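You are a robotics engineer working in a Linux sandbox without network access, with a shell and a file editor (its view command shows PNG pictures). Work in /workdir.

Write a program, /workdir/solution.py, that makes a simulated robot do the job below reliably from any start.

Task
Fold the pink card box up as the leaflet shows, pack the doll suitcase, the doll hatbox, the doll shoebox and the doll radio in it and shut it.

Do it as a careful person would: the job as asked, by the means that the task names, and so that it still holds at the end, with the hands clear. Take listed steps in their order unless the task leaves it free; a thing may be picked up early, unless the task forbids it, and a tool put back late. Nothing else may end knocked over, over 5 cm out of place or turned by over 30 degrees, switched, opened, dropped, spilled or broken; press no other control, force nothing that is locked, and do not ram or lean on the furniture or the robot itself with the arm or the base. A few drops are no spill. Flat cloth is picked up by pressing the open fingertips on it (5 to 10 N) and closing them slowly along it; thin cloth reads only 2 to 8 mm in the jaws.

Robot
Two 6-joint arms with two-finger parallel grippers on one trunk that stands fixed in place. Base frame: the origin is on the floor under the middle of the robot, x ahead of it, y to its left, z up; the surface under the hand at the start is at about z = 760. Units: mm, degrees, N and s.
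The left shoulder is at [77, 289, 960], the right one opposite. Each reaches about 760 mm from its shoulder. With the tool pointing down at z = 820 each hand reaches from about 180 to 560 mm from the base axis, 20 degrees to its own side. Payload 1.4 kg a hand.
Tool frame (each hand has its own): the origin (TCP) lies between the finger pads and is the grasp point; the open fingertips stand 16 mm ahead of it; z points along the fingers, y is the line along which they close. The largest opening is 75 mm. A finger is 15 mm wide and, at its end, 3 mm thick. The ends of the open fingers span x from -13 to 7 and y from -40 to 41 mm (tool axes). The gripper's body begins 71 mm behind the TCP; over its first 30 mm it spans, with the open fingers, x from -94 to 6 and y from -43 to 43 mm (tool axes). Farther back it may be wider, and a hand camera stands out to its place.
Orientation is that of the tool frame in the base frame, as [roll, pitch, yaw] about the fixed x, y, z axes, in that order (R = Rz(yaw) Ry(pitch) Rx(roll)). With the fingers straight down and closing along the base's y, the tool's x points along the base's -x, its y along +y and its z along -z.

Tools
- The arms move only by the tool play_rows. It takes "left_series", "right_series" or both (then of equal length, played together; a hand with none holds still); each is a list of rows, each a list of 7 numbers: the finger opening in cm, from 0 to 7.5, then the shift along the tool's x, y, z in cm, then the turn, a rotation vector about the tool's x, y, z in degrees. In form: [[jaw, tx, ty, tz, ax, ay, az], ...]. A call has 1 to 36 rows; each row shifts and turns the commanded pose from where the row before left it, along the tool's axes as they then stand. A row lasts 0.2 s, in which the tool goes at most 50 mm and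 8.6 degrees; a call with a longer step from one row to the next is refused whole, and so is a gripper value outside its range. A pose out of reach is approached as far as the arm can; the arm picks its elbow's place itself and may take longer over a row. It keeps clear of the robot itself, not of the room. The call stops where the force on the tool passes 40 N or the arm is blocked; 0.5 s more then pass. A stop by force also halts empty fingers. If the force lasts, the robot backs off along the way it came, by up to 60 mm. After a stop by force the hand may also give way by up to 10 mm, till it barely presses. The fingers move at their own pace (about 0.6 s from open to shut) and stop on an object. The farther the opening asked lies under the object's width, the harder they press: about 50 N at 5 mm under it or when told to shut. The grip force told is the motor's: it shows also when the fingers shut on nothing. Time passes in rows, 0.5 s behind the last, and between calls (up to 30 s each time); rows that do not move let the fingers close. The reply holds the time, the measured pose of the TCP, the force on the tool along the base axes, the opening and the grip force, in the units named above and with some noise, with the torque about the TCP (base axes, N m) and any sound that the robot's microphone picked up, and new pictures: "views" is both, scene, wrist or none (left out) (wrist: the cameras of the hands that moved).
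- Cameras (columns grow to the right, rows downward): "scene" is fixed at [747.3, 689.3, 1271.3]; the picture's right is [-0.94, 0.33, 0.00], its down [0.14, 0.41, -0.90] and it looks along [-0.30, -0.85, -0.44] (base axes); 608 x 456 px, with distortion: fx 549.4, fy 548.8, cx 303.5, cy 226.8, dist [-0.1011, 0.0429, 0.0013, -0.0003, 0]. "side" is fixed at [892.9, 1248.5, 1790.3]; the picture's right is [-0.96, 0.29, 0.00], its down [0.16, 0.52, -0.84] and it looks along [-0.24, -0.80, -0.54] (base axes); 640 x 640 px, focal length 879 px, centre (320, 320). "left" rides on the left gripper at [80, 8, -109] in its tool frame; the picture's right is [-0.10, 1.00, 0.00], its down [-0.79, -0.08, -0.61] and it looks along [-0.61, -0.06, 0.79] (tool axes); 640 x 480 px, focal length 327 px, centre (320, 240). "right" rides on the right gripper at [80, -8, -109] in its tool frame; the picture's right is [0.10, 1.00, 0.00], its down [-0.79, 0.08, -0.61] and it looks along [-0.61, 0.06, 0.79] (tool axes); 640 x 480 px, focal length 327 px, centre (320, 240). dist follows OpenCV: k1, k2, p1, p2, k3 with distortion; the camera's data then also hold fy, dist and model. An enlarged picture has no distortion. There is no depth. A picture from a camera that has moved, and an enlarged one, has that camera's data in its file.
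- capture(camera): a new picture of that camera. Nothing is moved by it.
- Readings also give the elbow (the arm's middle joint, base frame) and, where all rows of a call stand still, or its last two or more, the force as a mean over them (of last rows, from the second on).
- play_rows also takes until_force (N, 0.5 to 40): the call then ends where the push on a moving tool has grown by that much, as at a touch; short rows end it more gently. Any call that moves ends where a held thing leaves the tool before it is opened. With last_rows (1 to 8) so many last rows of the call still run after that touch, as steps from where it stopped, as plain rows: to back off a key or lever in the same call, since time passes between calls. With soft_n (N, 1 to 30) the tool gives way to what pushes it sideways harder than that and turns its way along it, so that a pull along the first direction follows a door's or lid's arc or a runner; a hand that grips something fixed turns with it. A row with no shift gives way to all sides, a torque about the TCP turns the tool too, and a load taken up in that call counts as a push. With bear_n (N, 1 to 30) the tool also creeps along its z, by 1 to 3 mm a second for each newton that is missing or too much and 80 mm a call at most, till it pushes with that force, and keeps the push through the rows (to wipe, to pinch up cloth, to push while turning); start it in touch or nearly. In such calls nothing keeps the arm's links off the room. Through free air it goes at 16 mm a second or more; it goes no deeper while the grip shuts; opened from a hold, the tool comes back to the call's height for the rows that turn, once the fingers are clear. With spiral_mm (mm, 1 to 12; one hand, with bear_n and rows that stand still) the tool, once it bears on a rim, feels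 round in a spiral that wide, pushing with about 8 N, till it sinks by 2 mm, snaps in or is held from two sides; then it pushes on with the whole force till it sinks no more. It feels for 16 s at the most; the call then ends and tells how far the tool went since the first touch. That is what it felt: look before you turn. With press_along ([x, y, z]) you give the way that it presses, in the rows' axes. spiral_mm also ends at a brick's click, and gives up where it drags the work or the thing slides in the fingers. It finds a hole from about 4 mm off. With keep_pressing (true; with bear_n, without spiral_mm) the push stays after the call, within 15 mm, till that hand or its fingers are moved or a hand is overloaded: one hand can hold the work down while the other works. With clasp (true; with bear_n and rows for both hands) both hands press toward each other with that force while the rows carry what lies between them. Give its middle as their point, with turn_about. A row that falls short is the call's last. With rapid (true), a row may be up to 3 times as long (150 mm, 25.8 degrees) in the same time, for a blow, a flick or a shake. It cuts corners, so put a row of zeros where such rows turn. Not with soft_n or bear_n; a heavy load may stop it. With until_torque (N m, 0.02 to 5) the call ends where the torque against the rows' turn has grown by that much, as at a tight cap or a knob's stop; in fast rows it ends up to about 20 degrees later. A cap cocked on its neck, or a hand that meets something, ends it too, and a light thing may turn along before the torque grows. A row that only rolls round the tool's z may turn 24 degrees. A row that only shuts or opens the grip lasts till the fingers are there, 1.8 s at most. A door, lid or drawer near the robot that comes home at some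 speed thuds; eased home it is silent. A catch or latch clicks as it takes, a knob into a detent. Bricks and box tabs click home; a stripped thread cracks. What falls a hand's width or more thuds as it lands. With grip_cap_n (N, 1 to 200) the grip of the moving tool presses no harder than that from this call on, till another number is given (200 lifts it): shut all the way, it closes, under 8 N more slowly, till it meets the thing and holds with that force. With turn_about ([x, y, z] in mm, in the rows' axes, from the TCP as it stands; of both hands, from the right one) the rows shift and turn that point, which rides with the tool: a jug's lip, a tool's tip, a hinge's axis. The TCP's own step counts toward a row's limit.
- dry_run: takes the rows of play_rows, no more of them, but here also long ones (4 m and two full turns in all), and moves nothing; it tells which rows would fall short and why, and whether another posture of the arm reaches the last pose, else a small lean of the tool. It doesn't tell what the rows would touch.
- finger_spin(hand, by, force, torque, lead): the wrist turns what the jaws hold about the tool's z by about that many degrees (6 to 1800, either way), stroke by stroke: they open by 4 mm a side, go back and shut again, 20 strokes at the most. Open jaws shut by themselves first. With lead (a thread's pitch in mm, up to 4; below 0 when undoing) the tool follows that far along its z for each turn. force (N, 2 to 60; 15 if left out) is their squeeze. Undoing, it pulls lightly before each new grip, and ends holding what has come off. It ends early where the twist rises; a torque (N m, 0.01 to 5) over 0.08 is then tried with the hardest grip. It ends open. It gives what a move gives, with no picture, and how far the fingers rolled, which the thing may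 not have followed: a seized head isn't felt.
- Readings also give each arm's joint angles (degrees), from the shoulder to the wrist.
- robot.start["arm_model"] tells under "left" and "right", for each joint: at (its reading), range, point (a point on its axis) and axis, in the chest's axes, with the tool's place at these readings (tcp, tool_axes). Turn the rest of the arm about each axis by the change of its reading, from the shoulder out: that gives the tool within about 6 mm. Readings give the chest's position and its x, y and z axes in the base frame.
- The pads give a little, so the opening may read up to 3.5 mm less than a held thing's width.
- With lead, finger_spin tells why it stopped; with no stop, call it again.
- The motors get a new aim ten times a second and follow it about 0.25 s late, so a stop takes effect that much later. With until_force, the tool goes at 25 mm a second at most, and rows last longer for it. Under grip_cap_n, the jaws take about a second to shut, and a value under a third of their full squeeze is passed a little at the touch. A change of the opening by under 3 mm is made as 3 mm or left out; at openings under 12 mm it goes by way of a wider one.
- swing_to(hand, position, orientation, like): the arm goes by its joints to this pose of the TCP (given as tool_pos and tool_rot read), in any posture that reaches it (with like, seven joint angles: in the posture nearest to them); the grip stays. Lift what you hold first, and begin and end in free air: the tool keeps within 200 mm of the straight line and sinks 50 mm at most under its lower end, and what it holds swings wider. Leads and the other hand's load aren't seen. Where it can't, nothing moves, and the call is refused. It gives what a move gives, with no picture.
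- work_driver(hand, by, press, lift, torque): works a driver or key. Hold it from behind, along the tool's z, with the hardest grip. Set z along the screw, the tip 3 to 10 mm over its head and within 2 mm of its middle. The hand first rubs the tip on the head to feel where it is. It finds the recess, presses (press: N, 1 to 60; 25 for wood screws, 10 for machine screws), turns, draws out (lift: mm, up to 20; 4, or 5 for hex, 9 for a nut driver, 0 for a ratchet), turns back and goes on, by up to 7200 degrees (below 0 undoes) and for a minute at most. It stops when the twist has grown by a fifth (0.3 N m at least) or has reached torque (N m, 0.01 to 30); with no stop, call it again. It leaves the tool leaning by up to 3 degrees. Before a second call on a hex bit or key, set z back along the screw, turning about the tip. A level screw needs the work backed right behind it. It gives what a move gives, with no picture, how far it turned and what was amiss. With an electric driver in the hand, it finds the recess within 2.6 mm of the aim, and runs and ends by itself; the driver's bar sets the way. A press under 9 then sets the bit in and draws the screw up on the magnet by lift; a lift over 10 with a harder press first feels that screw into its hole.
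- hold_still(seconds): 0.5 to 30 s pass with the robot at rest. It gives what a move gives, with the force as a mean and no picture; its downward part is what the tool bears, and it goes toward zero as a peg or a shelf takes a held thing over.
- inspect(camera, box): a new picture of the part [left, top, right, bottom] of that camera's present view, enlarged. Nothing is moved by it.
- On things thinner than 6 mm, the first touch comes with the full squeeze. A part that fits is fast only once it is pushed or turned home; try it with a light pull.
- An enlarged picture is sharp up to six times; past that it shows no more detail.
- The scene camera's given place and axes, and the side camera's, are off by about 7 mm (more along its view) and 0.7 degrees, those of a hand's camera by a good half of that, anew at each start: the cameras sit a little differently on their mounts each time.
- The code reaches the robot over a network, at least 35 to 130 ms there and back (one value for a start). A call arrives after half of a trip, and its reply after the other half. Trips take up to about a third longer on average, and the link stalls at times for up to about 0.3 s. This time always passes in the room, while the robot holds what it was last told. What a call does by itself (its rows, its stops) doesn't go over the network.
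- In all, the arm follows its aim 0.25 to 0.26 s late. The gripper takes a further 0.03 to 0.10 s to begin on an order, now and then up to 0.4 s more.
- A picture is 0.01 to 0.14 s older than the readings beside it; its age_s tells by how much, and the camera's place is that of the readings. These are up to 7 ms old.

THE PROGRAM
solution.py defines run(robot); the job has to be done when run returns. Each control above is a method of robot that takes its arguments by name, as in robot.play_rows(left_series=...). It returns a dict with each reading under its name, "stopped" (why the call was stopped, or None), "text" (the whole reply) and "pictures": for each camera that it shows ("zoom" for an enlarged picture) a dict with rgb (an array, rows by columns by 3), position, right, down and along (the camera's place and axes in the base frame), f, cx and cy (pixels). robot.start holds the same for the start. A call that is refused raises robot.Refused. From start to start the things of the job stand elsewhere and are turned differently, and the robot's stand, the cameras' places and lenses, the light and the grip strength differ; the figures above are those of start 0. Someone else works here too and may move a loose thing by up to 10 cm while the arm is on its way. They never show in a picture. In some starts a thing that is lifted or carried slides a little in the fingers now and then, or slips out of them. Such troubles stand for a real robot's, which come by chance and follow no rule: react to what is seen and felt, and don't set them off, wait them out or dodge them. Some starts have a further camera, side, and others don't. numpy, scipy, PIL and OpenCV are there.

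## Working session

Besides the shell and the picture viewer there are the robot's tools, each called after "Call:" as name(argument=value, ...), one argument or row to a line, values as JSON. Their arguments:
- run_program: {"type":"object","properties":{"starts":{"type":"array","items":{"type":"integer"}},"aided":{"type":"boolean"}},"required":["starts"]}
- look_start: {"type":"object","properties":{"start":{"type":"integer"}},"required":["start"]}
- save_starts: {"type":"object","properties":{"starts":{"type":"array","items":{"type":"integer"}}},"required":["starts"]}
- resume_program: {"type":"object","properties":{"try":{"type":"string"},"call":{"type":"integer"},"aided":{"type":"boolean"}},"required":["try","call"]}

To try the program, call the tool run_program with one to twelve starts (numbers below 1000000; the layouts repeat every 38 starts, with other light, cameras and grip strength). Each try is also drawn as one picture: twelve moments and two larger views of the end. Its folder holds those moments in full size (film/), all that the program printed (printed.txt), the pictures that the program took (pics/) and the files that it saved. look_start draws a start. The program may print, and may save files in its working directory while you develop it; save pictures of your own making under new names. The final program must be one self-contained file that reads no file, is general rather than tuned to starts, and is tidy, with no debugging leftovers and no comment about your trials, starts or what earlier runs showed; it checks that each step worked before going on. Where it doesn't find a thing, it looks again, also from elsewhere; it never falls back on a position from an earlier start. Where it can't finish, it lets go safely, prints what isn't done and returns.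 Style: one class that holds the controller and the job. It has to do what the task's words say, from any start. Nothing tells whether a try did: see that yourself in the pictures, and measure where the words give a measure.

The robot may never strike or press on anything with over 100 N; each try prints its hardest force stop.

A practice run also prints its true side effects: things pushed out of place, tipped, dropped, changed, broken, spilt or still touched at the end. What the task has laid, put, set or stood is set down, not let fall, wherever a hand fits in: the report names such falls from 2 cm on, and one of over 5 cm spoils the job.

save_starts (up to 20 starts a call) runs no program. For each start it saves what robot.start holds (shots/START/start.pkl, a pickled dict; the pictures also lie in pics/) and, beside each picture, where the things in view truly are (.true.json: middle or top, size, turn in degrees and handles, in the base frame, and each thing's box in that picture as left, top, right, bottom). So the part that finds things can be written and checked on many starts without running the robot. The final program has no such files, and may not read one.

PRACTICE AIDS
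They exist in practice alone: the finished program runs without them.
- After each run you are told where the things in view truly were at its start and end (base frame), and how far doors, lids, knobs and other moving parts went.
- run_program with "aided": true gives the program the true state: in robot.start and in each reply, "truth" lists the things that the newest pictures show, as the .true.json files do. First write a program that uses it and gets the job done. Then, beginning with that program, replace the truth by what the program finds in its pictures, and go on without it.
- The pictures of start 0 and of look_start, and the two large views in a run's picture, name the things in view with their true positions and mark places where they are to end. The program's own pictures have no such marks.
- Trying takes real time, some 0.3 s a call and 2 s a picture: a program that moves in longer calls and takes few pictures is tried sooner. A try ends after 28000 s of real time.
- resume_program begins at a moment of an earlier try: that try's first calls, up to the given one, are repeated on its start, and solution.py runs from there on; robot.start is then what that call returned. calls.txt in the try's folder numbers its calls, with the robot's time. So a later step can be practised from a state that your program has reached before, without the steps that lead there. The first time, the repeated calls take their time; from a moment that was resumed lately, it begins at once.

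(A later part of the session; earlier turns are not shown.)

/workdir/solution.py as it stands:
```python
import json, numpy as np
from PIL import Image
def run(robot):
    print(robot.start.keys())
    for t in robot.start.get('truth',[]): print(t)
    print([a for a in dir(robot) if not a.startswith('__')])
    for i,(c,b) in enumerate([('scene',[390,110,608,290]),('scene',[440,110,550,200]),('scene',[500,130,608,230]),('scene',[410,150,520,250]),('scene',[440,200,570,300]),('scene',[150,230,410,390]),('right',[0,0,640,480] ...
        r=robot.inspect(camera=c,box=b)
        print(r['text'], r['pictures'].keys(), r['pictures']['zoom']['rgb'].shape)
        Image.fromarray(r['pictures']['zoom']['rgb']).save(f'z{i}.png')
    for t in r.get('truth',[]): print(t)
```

```bash
cd /workdir; ls -R runs/003_start5; head -c 3000 runs/003_start5/printed.txt; cat runs/003_start5/calls.txt
```

```text
runs/003_start5:
calls.txt
film
film.png
pics
printed.txt
solution.py
z0.png
z1.png
z2.png
z3.png
z4.png
z5.png
z6.png

runs/003_start5/film:
00_0s.png
01_0s.png
02_0s.png
03_0s.png
04_0s.png
05_0s.png
06_1s.png
07_1s.png
08_1s.png
09_1s.png
10_1s.png
11_1s.png

runs/003_start5/pics:
000_left.json
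000_left.png
000_right.json
000_right.png
000_scene.json
000_scene.png
000_side.json
000_side.png
001_zoom.json
001_zoom.png
002_zoom.json
002_zoom.png
003_zoom.json
003_zoom.png
004_zoom.json
004_zoom.png
005_zoom.json
005_zoom.png
006_zoom.json
006_zoom.png
007_zoom.json
007_zoom.png
dict_keys(['stopped', 'text', 't', 'left_tool_pos', 'left_tool_rot', 'left_contact_force', 'left_ft_torque', 'left_grip_width', 'left_finger_force', 'left_joint angles', 'left_elbow', 'right_tool_pos', 'right_tool_rot', 'right_contact_force', 'right_ft_torque', 'right_grip_width', 'right_finger_force', 'right_joint angles', 'right_elbow', 'chest position', 'chest axes', 'truth', 'pictures', 'arm_model'])
{'name': 'pink card box', 'centre': [416.0, -180.0, 761.0], 'size': [193.0, 143.0, 3.0], 'yaw': -61.0, 'tilt': 0, 'foot_top_z': [760.0, 763.0]}
{'name': 'doll suitcase', 'centre': [409.0, 121.0, 773.0], 'size': [60.0, 48.0, 18.0], 'yaw': 2.0, 'tilt': 0, 'foot_top_z': [764.0, 782.0]}
{'name': 'pink card box inside', 'top': [418.0, -179.0, 763.0], 'size': [166.0, 106.0], 'yaw': -61.0}
{'name': 'doll hatbox', 'centre': [501.0, 121.0, 773.0], 'size': [44.0, 44.0, 18.0], 'yaw': -2.0, 'tilt': 0, 'foot_top_z': [764.0, 782.0]}
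{'name': 'doll shoebox', 'centre': [413.0, 207.0, 773.0], 'size': [50.0, 30.0, 18.0], 'yaw': -9.0, 'tilt': 0, 'foot_top_z': [764.0, 782.0]}
{'name': 'doll radio', 'centre': [505.0, 203.0, 772.0], 'size': [52.0, 30.0, 17.0], 'yaw': 4.0, 'tilt': 0, 'foot_top_z': [764.0, 781.0]}
{'name': 'pink card box left front ear', 'centre': [273.0, -120.0, 761.0], 'handles': [[258.0, -140.0, 761.0]], 'moves': 'turns', 'axis': [-0.48, 0.88, 0.0], 'pivot': [298.0, -106.0, 761.0], 'now': -0.0, 'shut_open': [90.0, 0.0]}
{'name': 'pink card box left side', 'centre': [359.0, -74.0, 761.0], 'moves': 'turns', 'axis': [0.88, 0.48, 0.0], 'pivot': [370.0, -95.0, 761.0], 'now': 0.0, 'shut_open': [90.0, 0.0]}
{'name': 'pink card box front wall', 'centre': [332.0, -225.0, 761.0], 'moves': 'turns', 'axis': [-0.48, 0.88, 0.0], 'pivot': [353.0, -214.0, 761.0], 'now': -0.0, 'shut_open': [90.0, 0.0]}
{'name': 'pink card box wall top', 'centre': [308.0, -239.0, 761.0], 'moves': 'turns', 'axis': [-0.48, 0.88, 0.0], 'pivot': [311.0, -237.0, 761.0], 'now': -0.0, 'shut_open': [90.0, 0.0]}
{'name': 'pink card box inner wall', 'centre': [284.0, -251.0, 761.0], 'handles': [[271.0, -259.0, 761.0]], 'moves': 'turns', 'axis': [-0.48, 0.88, 0.0], 'pivot': [305.0, -240.0, 761.0], 'now': -0.0, 'shut_open': [90.0, 0.0]}
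{'name': 'pink card box left back ear', 'centre': [442.0, -28.0, 761.0], 'handles': [[465.0, -27.0, 761.0]], 'moves': 'turns', 'axis': [0.48, -0.88, 0.0], 'pivot': [418.0, -41.0, 761.0], 'now': 0.0, 'shut_open': [90.0, 0.0]}
{'name': 'pink card box back wall', 'centre': [500.0, -134.0, 761.0], 'moves': 'turns', 'axis': [0.48, -0.88, 0.0], 'pivot': [479.0, -145.0, 761.0], 'now': -0.0, 'shut_open': [90.0, 0.0]}
{'name': 'pink card box right front ear', 'centre': [388.0, -332.0, 761.0], 'handles': [[366.0, -339.0, 761.0]], 'moves': 'turns', 'axis': [-0.48, 0.88, 0.0], 'pivot': [414.0, -319.0, 761.0], 'now': -0.0, 'shut_open': [90.0, 0.0]}
{'name': 'pink card box right side', 'centre': [474.0, -286.0, 761.0], 'moves': 'turns', 'axis': [-0.88, -0.48, 0.0], 'pivot': [461 0.1 s inspect
2 0.3 s inspect
3 0.5 s inspect
4 0.7 s inspect
5 0.8 s inspect
6 1.0 s inspect
7 1.2 s inspect
```

View /workdir/runs/003_start5/z0.png

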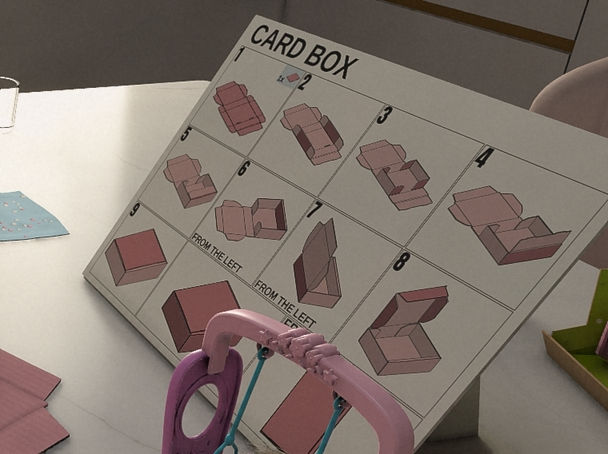

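View /workdir/runs/003_start5/z5.png

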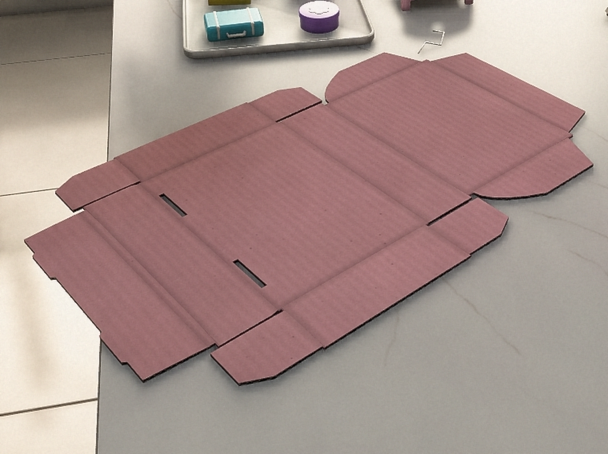

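View /workdir/runs/003_start5/z1.png

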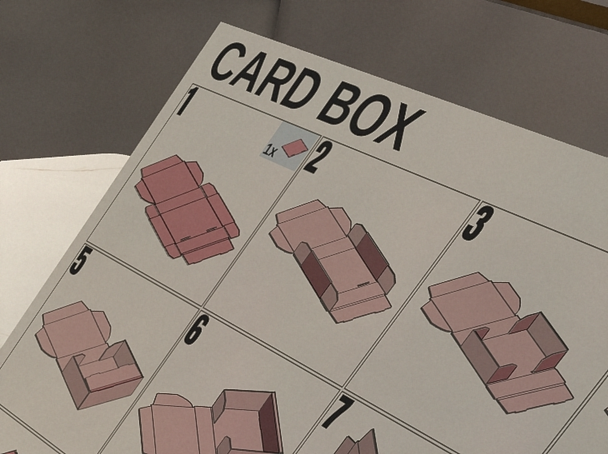

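View /workdir/runs/003_start5/z2.png

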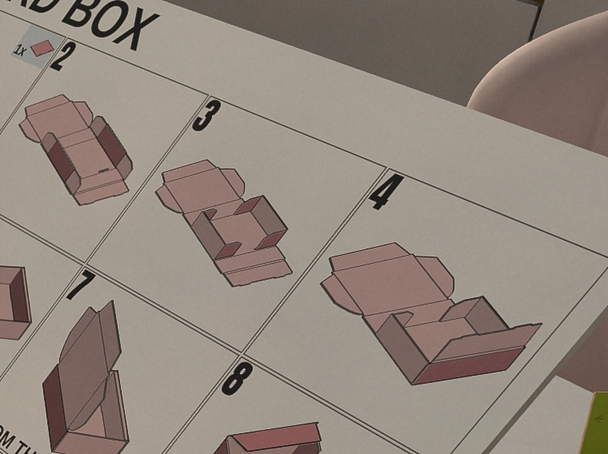

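View /workdir/runs/003_start5/z3.png

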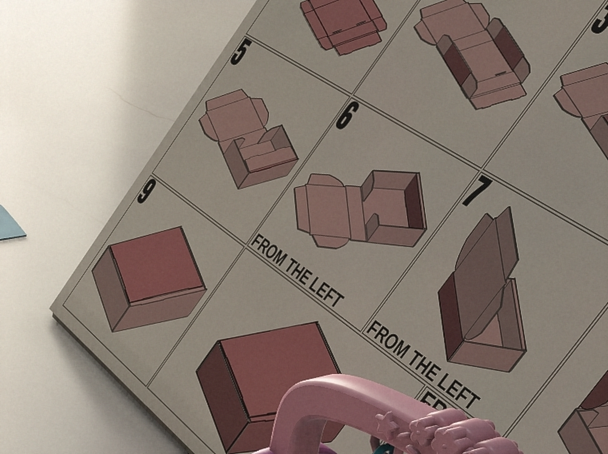

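View /workdir/runs/003_start5/z4.png

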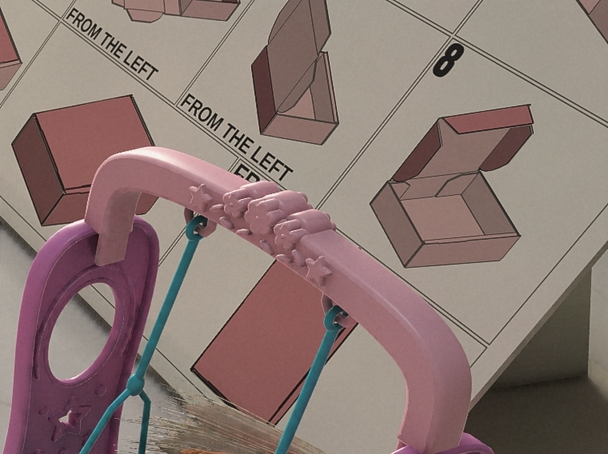

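```bash
cd /workdir; python3 -c "
import json,glob,pickle,numpy as np
from collections import defaultdict
A=defaultdict(list)
for s in range(38):
    T={}
    for f in glob.glob(f'shots/{s}/pics/*.true.json'):
        for t in json.load(open(f))['things']: T[t['name']]=t
    b=T['pink card box']; c=np.array(b['centre']); 
    l=np.array(T['pink card box left side']['pivot']) if 'pink card box left side' in T else None
    a=np.radians(b['yaw']); R=np.array([[np.cos(a),-np.sin(a),0],[np.sin(a),np.cos(a),0],[0,0,1]])
    c[2]=760
    for n,t in T.items():
        if n.startswith('pink'):
            for k in ['centre','pivot','top']:
                if k in t: A[n,k].append(R.T@(np.array(t[k])-c))
            if 'handles' in t: A[n,'handle'].append(R.T@(np.array(t['handles'][0])-c))
            if 'axis' in t: A[n,'axis'].append(R.T@(np.array(t['axis'])))
        else: A[n,'size'].append(t.get('size',[0,0,0]))
for k in sorted(A): print(k,len(A[k]),np.round(np.mean(A[k],0),1),np.round(np.std(A[k],0),1))
"; cat runs/003_start5/pics/001_zoom.json; tail -n 20 runs/003_start5/printed.txt | cut -c1-200
```

```text
('doll hatbox', 'size') 38 [44. 44. 18.] [0. 0. 0.]
('doll radio', 'size') 38 [52. 30. 17.] [0. 0. 0.]
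('doll shoebox', 'size') 38 [50. 30. 18.] [0. 0. 0.]
('doll suitcase', 'size') 38 [60. 48. 18.] [0. 0. 0.]
('pink card box', 'centre') 38 [0. 0. 1.] [0.  0.  0.2]
('pink card box back wall', 'axis') 38 [ 1. -0.  0.] [0. 0. 0.]
('pink card box back wall', 'centre') 38 [ 0.1 95.7  1. ] [0.5 0.4 0. ]
('pink card box back wall', 'pivot') 38 [ 0.  71.6  1. ] [0.5 0.5 0. ]
('pink card box front wall', 'axis') 38 [-1.  0.  0.] [0. 0. 0.]
('pink card box front wall', 'centre') 38 [ -0.1 -95.8   1. ] [0.5 0.5 0. ]
('pink card box front wall', 'pivot') 38 [ -0.1 -71.5   1. ] [0.5 0.5 0.2]
('pink card box inner wall', 'axis') 36 [-1.  0.  0.] [0. 0. 0.]
('pink card box inner wall', 'centre') 36 [-1.000e-01 -1.501e+02  1.000e+00] [0.8 0.4 0. ]
('pink card box inner wall', 'handle') 36 [  -0.2 -165.7    1. ] [0.8 0.4 0. ]
('pink card box inner wall', 'pivot') 36 [-1.000e-01 -1.264e+02  1.000e+00] [0.7 0.5 0. ]
('pink card box inside', 'top') 38 [-0.1  1.7  3. ] [0.4 0.5 0. ]
('pink card box left back ear', 'axis') 31 [ 1. -0.  0.] [0. 0. 0.]
('pink card box left back ear', 'centre') 31 [-120.5   95.3    1. ] [0.6 0.7 0. ]
('pink card box left back ear', 'handle') 31 [-110.8  115.8    1. ] [0.7 0.7 0. ]
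('pink card box left back ear', 'pivot') 31 [-121.3   68.4    1. ] [0.5 0.7 0. ]
('pink card box left front ear', 'axis') 36 [-1.  0.  0.] [0. 0. 0.]
('pink card box left front ear', 'centre') 36 [-120.6  -97.4    1. ] [0.6 0.7 0. ]
('pink card box left front ear', 'handle') 36 [-110.8 -120.2    1. ] [0.6 0.7 0. ]
('pink card box left front ear', 'pivot') 36 [-121.3  -68.2    1. ] [0.5 0.6 0. ]
('pink card box left lid wing', 'axis') 2 [0. 1. 0.] [0. 0. 0.]
('pink card box left lid wing', 'centre') 2 [-108.8  190.4    1. ] [0.4 0.4 0. ]
('pink card box left lid wing', 'handle') 2 [-122.5  201.6    1. ] [0.1 0.1 0. ]
('pink card box left lid wing', 'pivot') 2 [-90.6 187.5   1. ] [0.1 0.1 0. ]
('pink card box left side', 'axis') 37 [0. 1. 0.] [0. 0. 0.]
('pink card box left side', 'centre') 37 [-1.207e+02  1.000e-01  1.000e+00] [0.4 0.7 0. ]
('pink card box left side', 'pivot') 37 [-96.5   0.1   1. ] [0.4 0.6 0. ]
('pink card box lid', 'axis') 7 [1. 0. 0.] [0. 0. 0.]
('pink card box lid', 'centre') 7 [ -0.  186.3   1. ] [1.2 0.4 0. ]
('pink card box lid', 'pivot') 7 [  0.  119.5   1. ] [0.7 0.5 0. ]
('pink card box lid flap', 'axis') 1 [ 1. -0.  0.] [0. 0. 0.]
('pink card box lid flap', 'centre') 1 [  1.9 273.    1. ] [0. 0. 0.]
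('pink card box lid flap', 'handle') 1 [  2.1 284.3   1. ] [0. 0. 0.]
('pink card box lid flap', 'pivot') 1 [  1.6 253.2   1. ] [0. 0. 0.]
('pink card box right back ear', 'axis') 33 [ 1. -0.  0.] [0. 0. 0.]
('pink card box right back ear', 'centre') 33 [120.5  95.1   1. ] [0.5 0.7 0.2]
('pink card box right back ear', 'handle') 33 [116.3 115.6   1. ] [0.7 0.7 0.2]
('pink card box right back ear', 'pivot') 33 [121.2  68.    1. ] [0.5 0.8 0.2]
('pink card box right front ear', 'axis') 33 [-1.  0.  0.] [0. 0. 0.]
('pink card box right front ear', 'centre') 33 [120.4 -97.5   1. ] [0.6 0.6 0.2]
('pink card box right front ear', 'handle') 33 [ 116.1 -120.3    1. ] [0.6 0.6 0.2]
('pink card box right front ear', 'pivot') 33 [121.2 -68.3   1. ] [0.5 0.7 0.2]
('pink card box right lid wing', 'axis') 6 [-0. -1.  0.] [0. 0. 0.]
('pink card box right lid wing', 'centre') 6 [110.6 189.    1. ] [0.8 0.9 0. ]
('pink card box right lid wing', 'handle') 6 [124.2 200.    1. ] [1.1 0.7 0. ]
('pink card box right lid wing', 'pivot') 6 [ 92.2 186.5   1. ] [0.9 0.6 0. ]
('pink card box right side', 'axis') 37 [-0. -1.  0.] [0. 0. 0.]
('pink card box right side', 'centre') 37 [ 1.207e+02 -1.000e-01  1.000e+00] [0.4 0.7 0.2]
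('pink card box right side', 'pivot') 37 [96.5 -0.1  1. ] [0.5 0.6 0.2]
('pink card box wall top', 'axis') 37 [-1.  0.  0.] [0. 0. 0.]
('pink card box wall top', 'centre') 37 [-1.000e-01 -1.232e+02  1.000e+00] [0.6 0.4 0. ]
('pink card box wall top', 'pivot') 37 [  -0.2 -119.6    1. ] [0.6 0.4 0. ]
('small white tray', 'size') 6 [200. 180.  10.] [0. 0. 0.]
('twist tie', 'size') 2 [48. 38.  8.] [0. 0. 0.]
{"position": [352.6, -806.4, 1236.5], "right": [0.9791, -0.2033, 0.0], "down": [-0.0941, -0.453, -0.8865], "along": [0.1802, 0.868, -0.4627], "f": 1013.5, "cx": -175.9, "cy": 296.1, "age_s": 0.027}4.42 times; it has an f, cx and cy of its own dict_keys(['zoom']) (454, 608, 3)
4.37 times; it has an f, cx and cy of its own dict_keys(['zoom']) (454, 608, 3)
2.29 times; it has an f, cx and cy of its own dict_keys(['zoom']) (454, 608, 3)
1.00 times; it has an f, cx and cy of its own dict_keys(['zoom']) (480, 640, 3)
{'name': 'pink card box', 'centre': [416.0, -180.0, 761.0], 'size': [193.0, 143.0, 3.0], 'yaw': -61.0, 'tilt': 0, 'foot_top_z': [760.0, 763.0]}
{'name': 'doll suitcase', 'centre': [409.0, 121.0, 773.0], 'size': [60.0, 48.0, 18.0], 'yaw': 2.0, 'tilt': 0, 'foot_top_z': [764.0, 782.0]}
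{'name': 'pink card box inside', 'top': [418.0, -179.0, 763.0], 'size': [166.0, 106.0], 'yaw': -61.0}
{'name': 'doll hatbox', 'centre': [501.0, 121.0, 773.0], 'size': [44.0, 44.0, 18.0], 'yaw': -2.0, 'tilt': 0, 'foot_top_z': [764.0, 782.0]}
{'name': 'doll shoebox', 'centre': [413.0, 207.0, 773.0], 'size': [50.0, 30.0, 18.0], 'yaw': -9.0, 'tilt': 0, 'foot_top_z': [764.0, 782.0]}
{'name': 'doll radio', 'centre': [505.0, 203.0, 772.0], 'size': [52.0, 30.0, 17.0], 'yaw': 4.0, 'tilt': 0, 'foot_top_z': [764.0, 781.0]}
{'name': 'pink card box left front ear', 'centre': [273.0, -120.0, 761.0], 'handles': [[258.0, -140.0, 761.0]], 'moves': 'turns', 'axis': [-0.48, 0.88, 0.0], 'pivot': [298.0, -106.0, 761.0], 'now': -0
{'name': 'pink card box left side', 'centre': [359.0, -74.0, 761.0], 'moves': 'turns', 'axis': [0.88, 0.48, 0.0], 'pivot': [370.0, -95.0, 761.0], 'now': 0.0, 'shut_open': [90.0, 0.0]}
{'name': 'pink card box front wall', 'centre': [332.0, -225.0, 761.0], 'moves': 'turns', 'axis': [-0.48, 0.88, 0.0], 'pivot': [353.0, -214.0, 761.0], 'now': -0.0, 'shut_open': [90.0, 0.0]}
{'name': 'pink card box wall top', 'centre': [308.0, -239.0, 761.0], 'moves': 'turns', 'axis': [-0.48, 0.88, 0.0], 'pivot': [311.0, -237.0, 761.0], 'now': -0.0, 'shut_open': [90.0, 0.0]}
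{'name': 'pink card box inner wall', 'centre': [284.0, -251.0, 761.0], 'handles': [[271.0, -259.0, 761.0]], 'moves': 'turns', 'axis': [-0.48, 0.88, 0.0], 'pivot': [305.0, -240.0, 761.0], 'now': -0.0, 
{'name': 'pink card box left back ear', 'centre': [442.0, -28.0, 761.0], 'handles': [[465.0, -27.0, 761.0]], 'moves': 'turns', 'axis': [0.48, -0.88, 0.0], 'pivot': [418.0, -41.0, 761.0], 'now': 0.0, '
{'name': 'pink card box back wall', 'centre': [500.0, -134.0, 761.0], 'moves': 'turns', 'axis': [0.48, -0.88, 0.0], 'pivot': [479.0, -145.0, 761.0], 'now': -0.0, 'shut_open': [90.0, 0.0]}
{'name': 'pink card box right front ear', 'centre': [388.0, -332.0, 761.0], 'handles': [[366.0, -339.0, 761.0]], 'moves': 'turns', 'axis': [-0.48, 0.88, 0.0], 'pivot': [414.0, -319.0, 761.0], 'now': -
{'name': 'pink card box right side', 'centre': [474.0, -286.0, 761.0], 'moves': 'turns', 'axis': [-0.88, -0.48, 0.0], 'pivot': [462.0, -264.0, 761.0], 'now': 0.0, 'shut_open': [90.0, 0.0]}
{'name': 'pink card box left lid wing', 'centre': [530.0, 8.0, 761.0], 'handles': [[533.0, 25.0, 761.0]], 'moves': 'turns', 'axis': [0.88, 0.48, 0.0], 'pivot': [536.0, -10.0, 761.0], 'now': 0.0, 'shut
```

View /workdir/runs/003_start5/film.png

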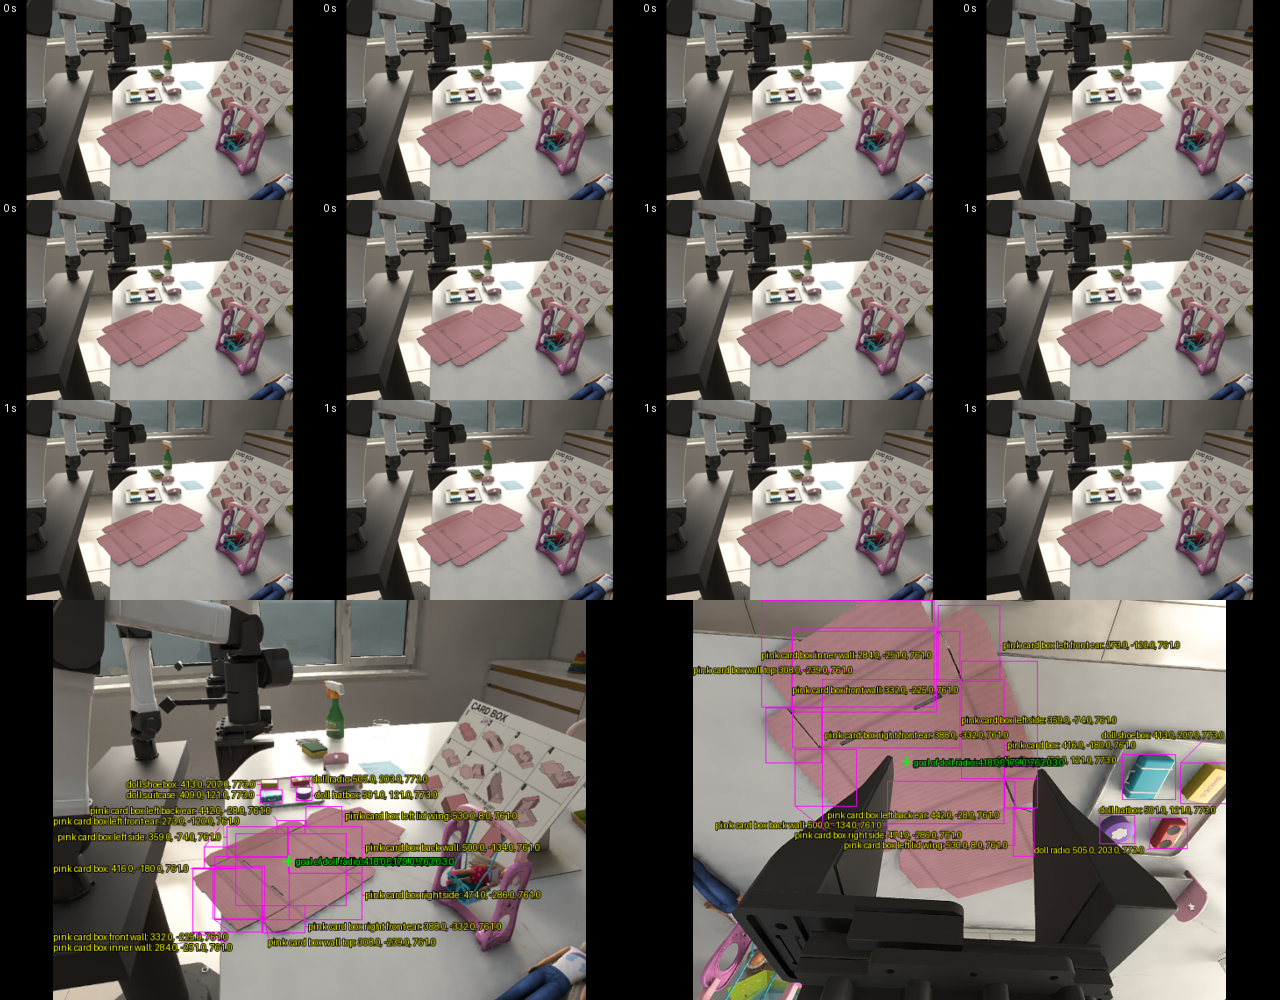

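```bash
cd /workdir; pip list 2>/dev/null | head -30; which gcc cc g++; mkdir -p dev; cat > dev/util.py <<'EOF'
import json,glob,pickle,numpy as np,cv2
from PIL import Image
def truth(s):
    T={}
    for f in glob.glob(f'/workdir/shots/{s}/pics/*.true.json'):
        for t in json.load(open(f))['things']: T[t['name']]=t
    return T
def start(s): return pickle.load(open(f'/workdir/shots/{s}/start.pkl','rb'))
def Rz(a):
    a=np.radians(a); return np.array([[np.cos(a),-np.sin(a),0],[np.sin(a),np.cos(a),0],[0,0,1]])
def proj(p,P):
    R=np.array([p['right'],p['down'],p['along']],float)
    q=(np.asarray(P,float)-np.array(p['position']))@R.T
    x=q[...,0]/q[...,2]; y=q[...,1]/q[...,2]
    if 'dist' in p:
        k1,k2,p1,p2,k3=p['dist']; r2=x*x+y*y; g=1+k1*r2+k2*r2*r2+k3*r2**3
        x,y=x*g+2*p1*x*y+p2*(r2+2*x*x), y*g+p1*(r2+2*y*y)+2*p2*x*y
    u=np.stack([p['f']*x+p['cx'],p.get('fy',p['f'])*y+p['cy']],-1)
    u[q[...,2]<=0]=-1e4
    return u
def rect(p,c,yaw,x0,x1,y0,y1,sc,z=763):
    X,Y=np.meshgrid(np.arange(x0,x1,1/sc),np.arange(y1,y0,-1/sc))
    P=np.stack([X,Y,0*X],-1)@Rz(yaw).T+np.array([c[0],c[1],z])
    u=proj(p,P).astype(np.float32)
    return cv2.remap(p['rgb'],u[...,0],u[...,1],cv2.INTER_CUBIC)
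def loadpic(path):
    p=json.load(open(path[:-4]+'.json')); p['rgb']=np.array(Image.open(path).convert('RGB')); return p
def montage(ims,n,out):
    h=max(i.shape[0] for i in ims); w=max(i.shape[1] for i in ims)
    W=np.zeros((h*((len(ims)+n-1)//n),w*n,3),np.uint8)
    for k,i in enumerate(ims): W[(k//n)*h:(k//n)*h+i.shape[0],(k%n)*w:(k%n)*w+i.shape[1]]=i
    Image.fromarray(W).save(out)
EOF
cat > dev/t1.py <<'EOF'
from util import *
ims=[]
for s in range(38):
    T=truth(s); d=start(s); b=T['pink card box']
    im=rect(d['pictures']['side'],b['centre'],b['yaw'],-550,450,-500,500,0.26).copy()
    def px(P):
        q=Rz(b['yaw']).T@(np.array(P)-b['centre']); return (int((q[0]+550)*.26),int((500-q[1])*.26))
    cv2.circle(im,px([60,300,0]),4,(255,0,0),-1); cv2.circle(im,px([60,-300,0]),4,(0,255,0),-1)
    cv2.putText(im,str(s),(3,15),0,.6,(255,255,0),2)
    ims.append(im)
montage(ims,7,'/workdir/m1.png')
EOF
cd dev; python3 t1.py
```

```text
which: no gcc in (/usr/local/sbin:/usr/local/bin:/usr/sbin:/usr/bin:/sbin:/bin)
which: no cc in (/usr/local/sbin:/usr/local/bin:/usr/sbin:/usr/bin:/sbin:/bin)
which: no g++ in (/usr/local/sbin:/usr/local/bin:/usr/sbin:/usr/bin:/sbin:/bin)
```

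View /workdir/m1.png

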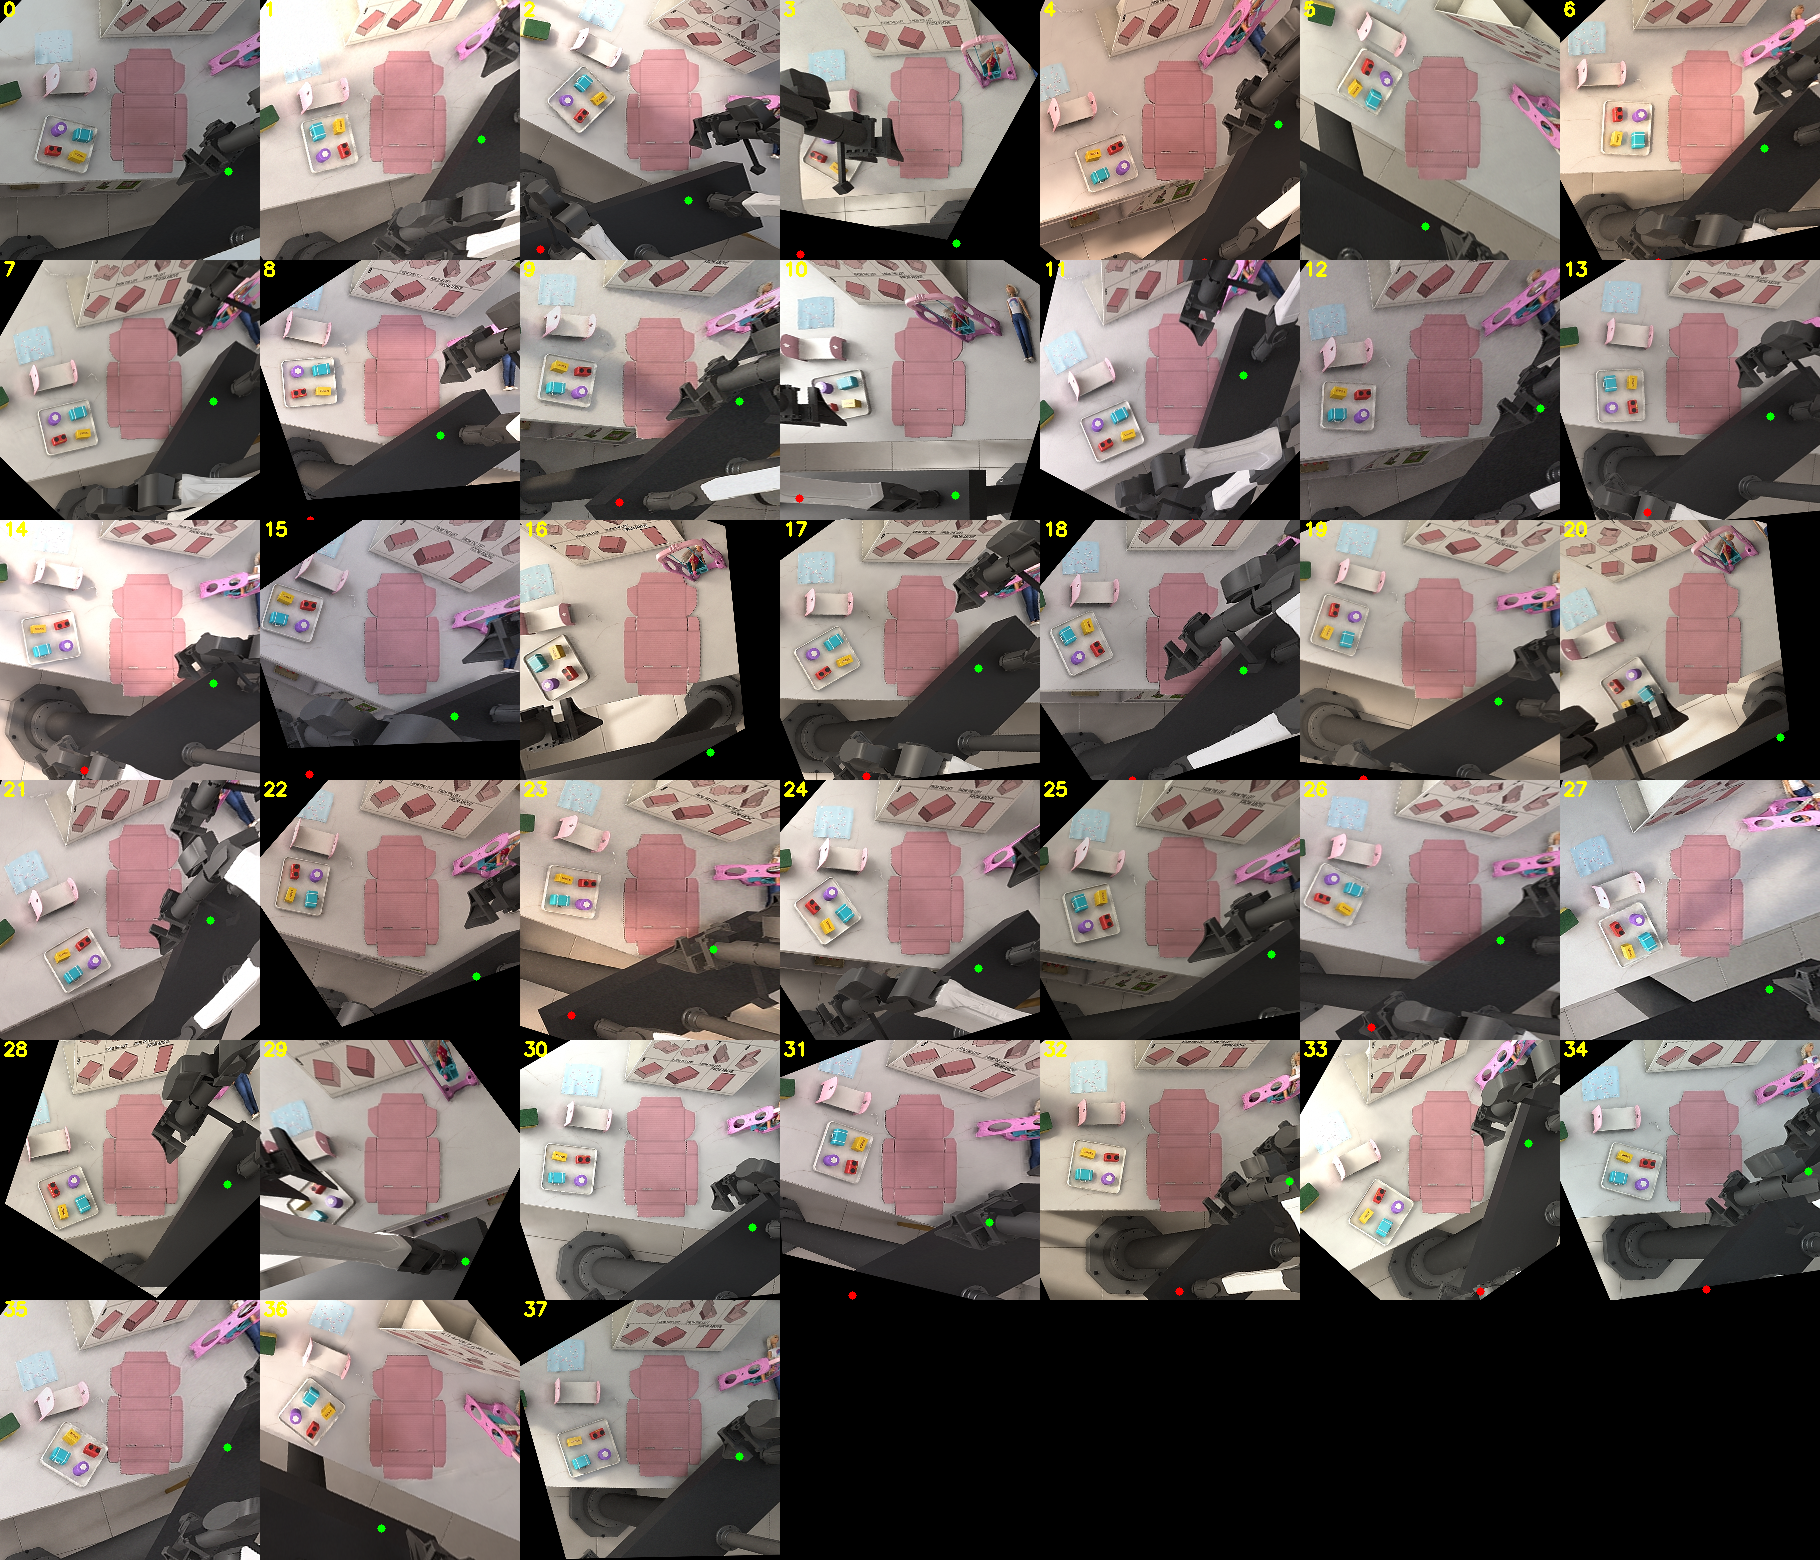

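```bash
cd /workdir; python3 -c "
import numpy,scipy,cv2,PIL; print(numpy.__version__,scipy.__version__,cv2.__version__,PIL.__version__)
try:
    import matplotlib; print('mpl')
except Exception as e: print(e)
"
cat > dev/base0.py <<'EOF'
import json, pickle, time, numpy as np
from scipy.spatial.transform import Rotation as Rot
from PIL import Image
np.set_printoptions(precision=1,suppress=True,linewidth=200)
def rv(v): return Rot.from_rotvec(np.radians(v)).as_matrix()
def vr(R): return np.degrees(Rot.from_matrix(R).as_rotvec())
def rpy(a): return Rot.from_euler('xyz',a,degrees=True).as_matrix()
def Rz(a): return rv([0,0,a])
DOWN=np.diag([-1.,1,-1])
class C:
    def __init__(s,robot):
        s.r=robot; s.last=robot.start; s.log=[]
        s.cmd={h:s.read(h) for h in ('left','right')}
        s.jaw={h:s.last[h+'_grip_width'] for h in ('left','right')}
    def read(s,h): return np.array(s.last[h+'_tool_pos'],float), rpy(s.last[h+'_tool_rot'])
    def rows(s,h,p,R,jaw=None,v=30,w=7,n=None):
        p0,R0=s.cmd[h]; p=np.array(p,float)
        if jaw is not None: s.jaw[h]=jaw
        a=vr(R0.T@R); n=n or max(1,int(np.ceil(max(np.linalg.norm(p-p0)/v,np.linalg.norm(a)/w))))
        out=[]
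        for i in range(n):
            Ri=R0@rv(a*i/n)
            out.append([s.jaw[h]/10,*(Ri.T@(p-p0)/n/10),*(a/n)])
        s.cmd[h]=(p,R)
        return [[float(x) for x in r] for r in out]
    def play(s,h,rows,**k):
        for i in range(0,len(rows),36):
            s.last=s.r.play_rows(**{h+'_series':rows[i:i+36]},**k)
        s.show(h); return s.last
    def go(s,h,p,R=None,jaw=None,v=30,w=7,n=None,**k):
        if R is None: R=s.cmd[h][1]
        return s.play(h,s.rows(h,p,R,jaw,v,w,n),**k)
    def show(s,h):
        p,R=s.read(h); L=s.last
        print(f"t={L['t']:.1f} {h} p",p,'err',p-s.cmd[h][0],vr(R@s.cmd[h][1].T),'F',np.array(L[h+'_contact_force']),'w',L[h+'_grip_width'],'q',np.array(L[h+'_joint angles']),L['stopped'] or '')
    def pix(s,cam,P):
        p=s.r.start['pictures'][cam]
        q=np.array([p['right'],p['down'],p['along']])@(np.array(P)-p['position'])
        x,y=q[:2]/q[2]
        if 'dist' in p:
            r2=x*x+y*y; g=1+p['dist'][0]*r2+p['dist'][1]*r2*r2; x*=g;y*=g
        return np.array([x*p['f']+p['cx'],y*p['f']+p['cy']]), p['f']/q[2]
    def zoom(s,cam,P,size):
        u,k=s.pix(cam,P); H,W=s.r.start['pictures'][cam]['rgb'].shape[:2]
        a=size*k/2; b=a*H/W
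        u=np.clip(u,[a,b],[W-a,H-b])
        return s.r.inspect(camera=cam,box=[int(u[0]-a),int(u[1]-b),int(u[0]+a),int(u[1]+b)])
EOF
cat > dev/e1.py <<'EOF'
def run(robot):
    c=C(robot)
    P=np.array([400,-250,900.])
    r=c.go('right',P,DOWN,views='wrist'); print(r['text'])
    for i in range(3): c.go('right',P,DOWN)
    cam=robot.start['pictures']['scene']['position']
    d=np.array(cam)-P; a=np.degrees(np.arctan2(d[1],d[0]))+90
    for jaw in (75,30,0):
        c.go('right',P,Rz(a)@DOWN,jaw=jaw,n=4,views='wrist')
        c.zoom('scene',P+[30,0,50],260)
        c.go('right',P,Rz(a+90)@DOWN,jaw=jaw,views='wrist')
        c.zoom('scene',P+[0,0,50],260)
        c.go('right',P,Rz(a)@DOWN,jaw=jaw)
    for k in range(6):
        c.go('right',c.cmd['right'][0]+[2,0,0])
    for k in range(6):
        c.go('right',c.cmd['right'][0]+[0,0,-2])
    for k in range(6):
        c.go('right',c.cmd['right'][0]+[0,0,2])
    for k in range(6):
        c.go('right',c.cmd['right'][0]+[0,2,0])
    print(robot.dry_run(right_series=[[0,0,0,-50,0,0,0]])['text'])
EOF
cat dev/base0.py dev/e1.py > solution.py
```

```text
2.3.5 1.16.1 4.12.0 12.3.0
No module named 'matplotlib'
```

Call:
run_program(
  starts=[10],
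  aided=true,
)

```text
start 10: the program crashed; ended at 0 s after 1 calls; force stops 0; side effects: none; picture: runs/004_start10/film.png
truly, at the start (base frame, mm): pink card box middle [468.0, -182.0, 761.0], turned -91.0 degrees; doll suitcase middle [510.0, 119.0, 773.0], turned 105.0 degrees; pink card box inside top [470.0, -182.0, 763.0], turned -91.0 degrees; doll hatbox middle [490.0, 209.0, 773.0], turned 101.0 degrees; doll shoebox middle [426.0, 103.0, 773.0], turned 94.0 degrees; doll radio middle [409.0, 194.0, 772.0], turned 107.0 degrees; pink card box inner wall middle [318.0, -179.0, 761.0], turned to 0.0 degrees (shut 90.0, open 0.0); pink card box wall top middle [345.0, -179.0, 761.0], turned to -0.0 degrees (shut 90.0, open 0.0); pink card box left front ear middle [373.0, -59.0, 761.0], turned to -0.0 degrees (shut 90.0, open 0.0); pink card box front wall middle [372.0, -180.0, 761.0], turned to -0.0 degrees (shut 90.0, open 0.0); pink card box left side middle [470.0, -61.0, 761.0], turned to 0.0 degrees (shut 90.0, open 0.0); pink card box right front ear middle [368.0, -300.0, 761.0], turned to -0.0 degrees (shut 90.0, open 0.0); pink card box right side middle [466.0, -302.0, 761.0], turned to 0.0 degrees (shut 90.0, open 0.0); pink card box left back ear middle [566.0, -63.0, 761.0], turned to 0.0 degrees (shut 90.0, open 0.0); pink card box back wall middle [564.0, -184.0, 761.0], turned to -0.0 degrees (shut 90.0, open 0.0); small white tray middle [458.0, 156.0, 765.0], turned 101.0 degrees
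truly, at the end (base frame, mm): pink card box middle [468.0, -182.0, 761.0], turned -91.0 degrees; doll suitcase middle [510.0, 119.0, 773.0], turned 105.0 degrees; pink card box inside top [470.0, -182.0, 763.0], turned -91.0 degrees; doll hatbox middle [490.0, 209.0, 773.0], turned 101.0 degrees; doll shoebox middle [426.0, 103.0, 773.0], turned 94.0 degrees; doll radio middle [409.0, 194.0, 772.0], turned 107.0 degrees; pink card box inner wall middle [318.0, -179.0, 761.0], turned to 0.0 degrees (shut 90.0, open 0.0); pink card box wall top middle [345.0, -179.0, 761.0], turned to -0.0 degrees (shut 90.0, open 0.0); pink card box left front ear middle [373.0, -59.0, 761.0], turned to -0.0 degrees (shut 90.0, open 0.0); pink card box front wall middle [372.0, -180.0, 761.0], turned to -0.0 degrees (shut 90.0, open 0.0); pink card box left side middle [470.0, -61.0, 761.0], turned to 0.0 degrees (shut 90.0, open 0.0); pink card box right front ear middle [368.0, -300.0, 761.0], turned to -0.0 degrees (shut 90.0, open 0.0); pink card box right side middle [466.0, -302.0, 761.0], turned to 0.0 degrees (shut 90.0, open 0.0); pink card box left back ear middle [566.0, -63.0, 761.0], turned to 0.0 degrees (shut 90.0, open 0.0); pink card box back wall middle [564.0, -184.0, 761.0], turned to -0.0 degrees (shut 90.0, open 0.0); small white tray middle [458.0, 156.0, 765.0], turned 101.0 degrees
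truly, parts that move: pink card box inner wall turns from 90 (shut) to 0 (open) degrees: 0 at the start, 0 to 0 on the way, 0 at the end; pink card box wall top turns from 90 (shut) to 0 (open) degrees: -0 at the start, -0 to -0 on the way, -0 at the end; pink card box left front ear turns from 90 (shut) to 0 (open) degrees: -0 at the start, -0 to -0 on the way, -0 at the end; pink card box front wall turns from 90 (shut) to 0 (open) degrees: -0 at the start, -0 to -0 on the way, -0 at the end; pink card box left side turns from 90 (shut) to 0 (open) degrees: 0 at the start, 0 to 0 on the way, 0 at the end; pink card box right front ear turns from 90 (shut) to 0 (open) degrees: -0 at the start, -0 to -0 on the way, -0 at the end; pink card box right side turns from 90 (shut) to 0 (open) degrees: 0 at the start, 0 to 0 on the way, 0 at the end; pink card box left back ear turns from 90 (shut) to 0 (open) degrees: 0 at the start, 0 to 0 on the way, 0 at the end
Traceback (most recent call last):
  File "solution.py", line 51, in run
    r=c.go('right',P,DOWN,views='wrist'); print(r['text'])
  File "solution.py", line 32, in go
    return s.play(h,s.rows(h,p,R,jaw,v,w,n),**k)
           ~~~~~~^^^^^^^^^^^^^^^^^^^^^^^^^^^^^^^
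  File "solution.py", line 28, in play
    s.last=s.r.play_rows(**{h+'_series':rows[i:i+36]},**k)
           ~~~~~~~~~~~~~^^^^^^^^^^^^^^^^^^^^^^^^^^^^^^^^^^
Refused: 7.51 is not a number from 0 to 7.5
```

```bash
cd /workdir; sed -i "s/s.jaw={h:s.last\[h+'_grip_width'\]/s.jaw={h:min(75,s.last[h+'_grip_width'])/" dev/base0.py; cat dev/base0.py dev/e1.py > solution.py
```

```text
(no output)
```

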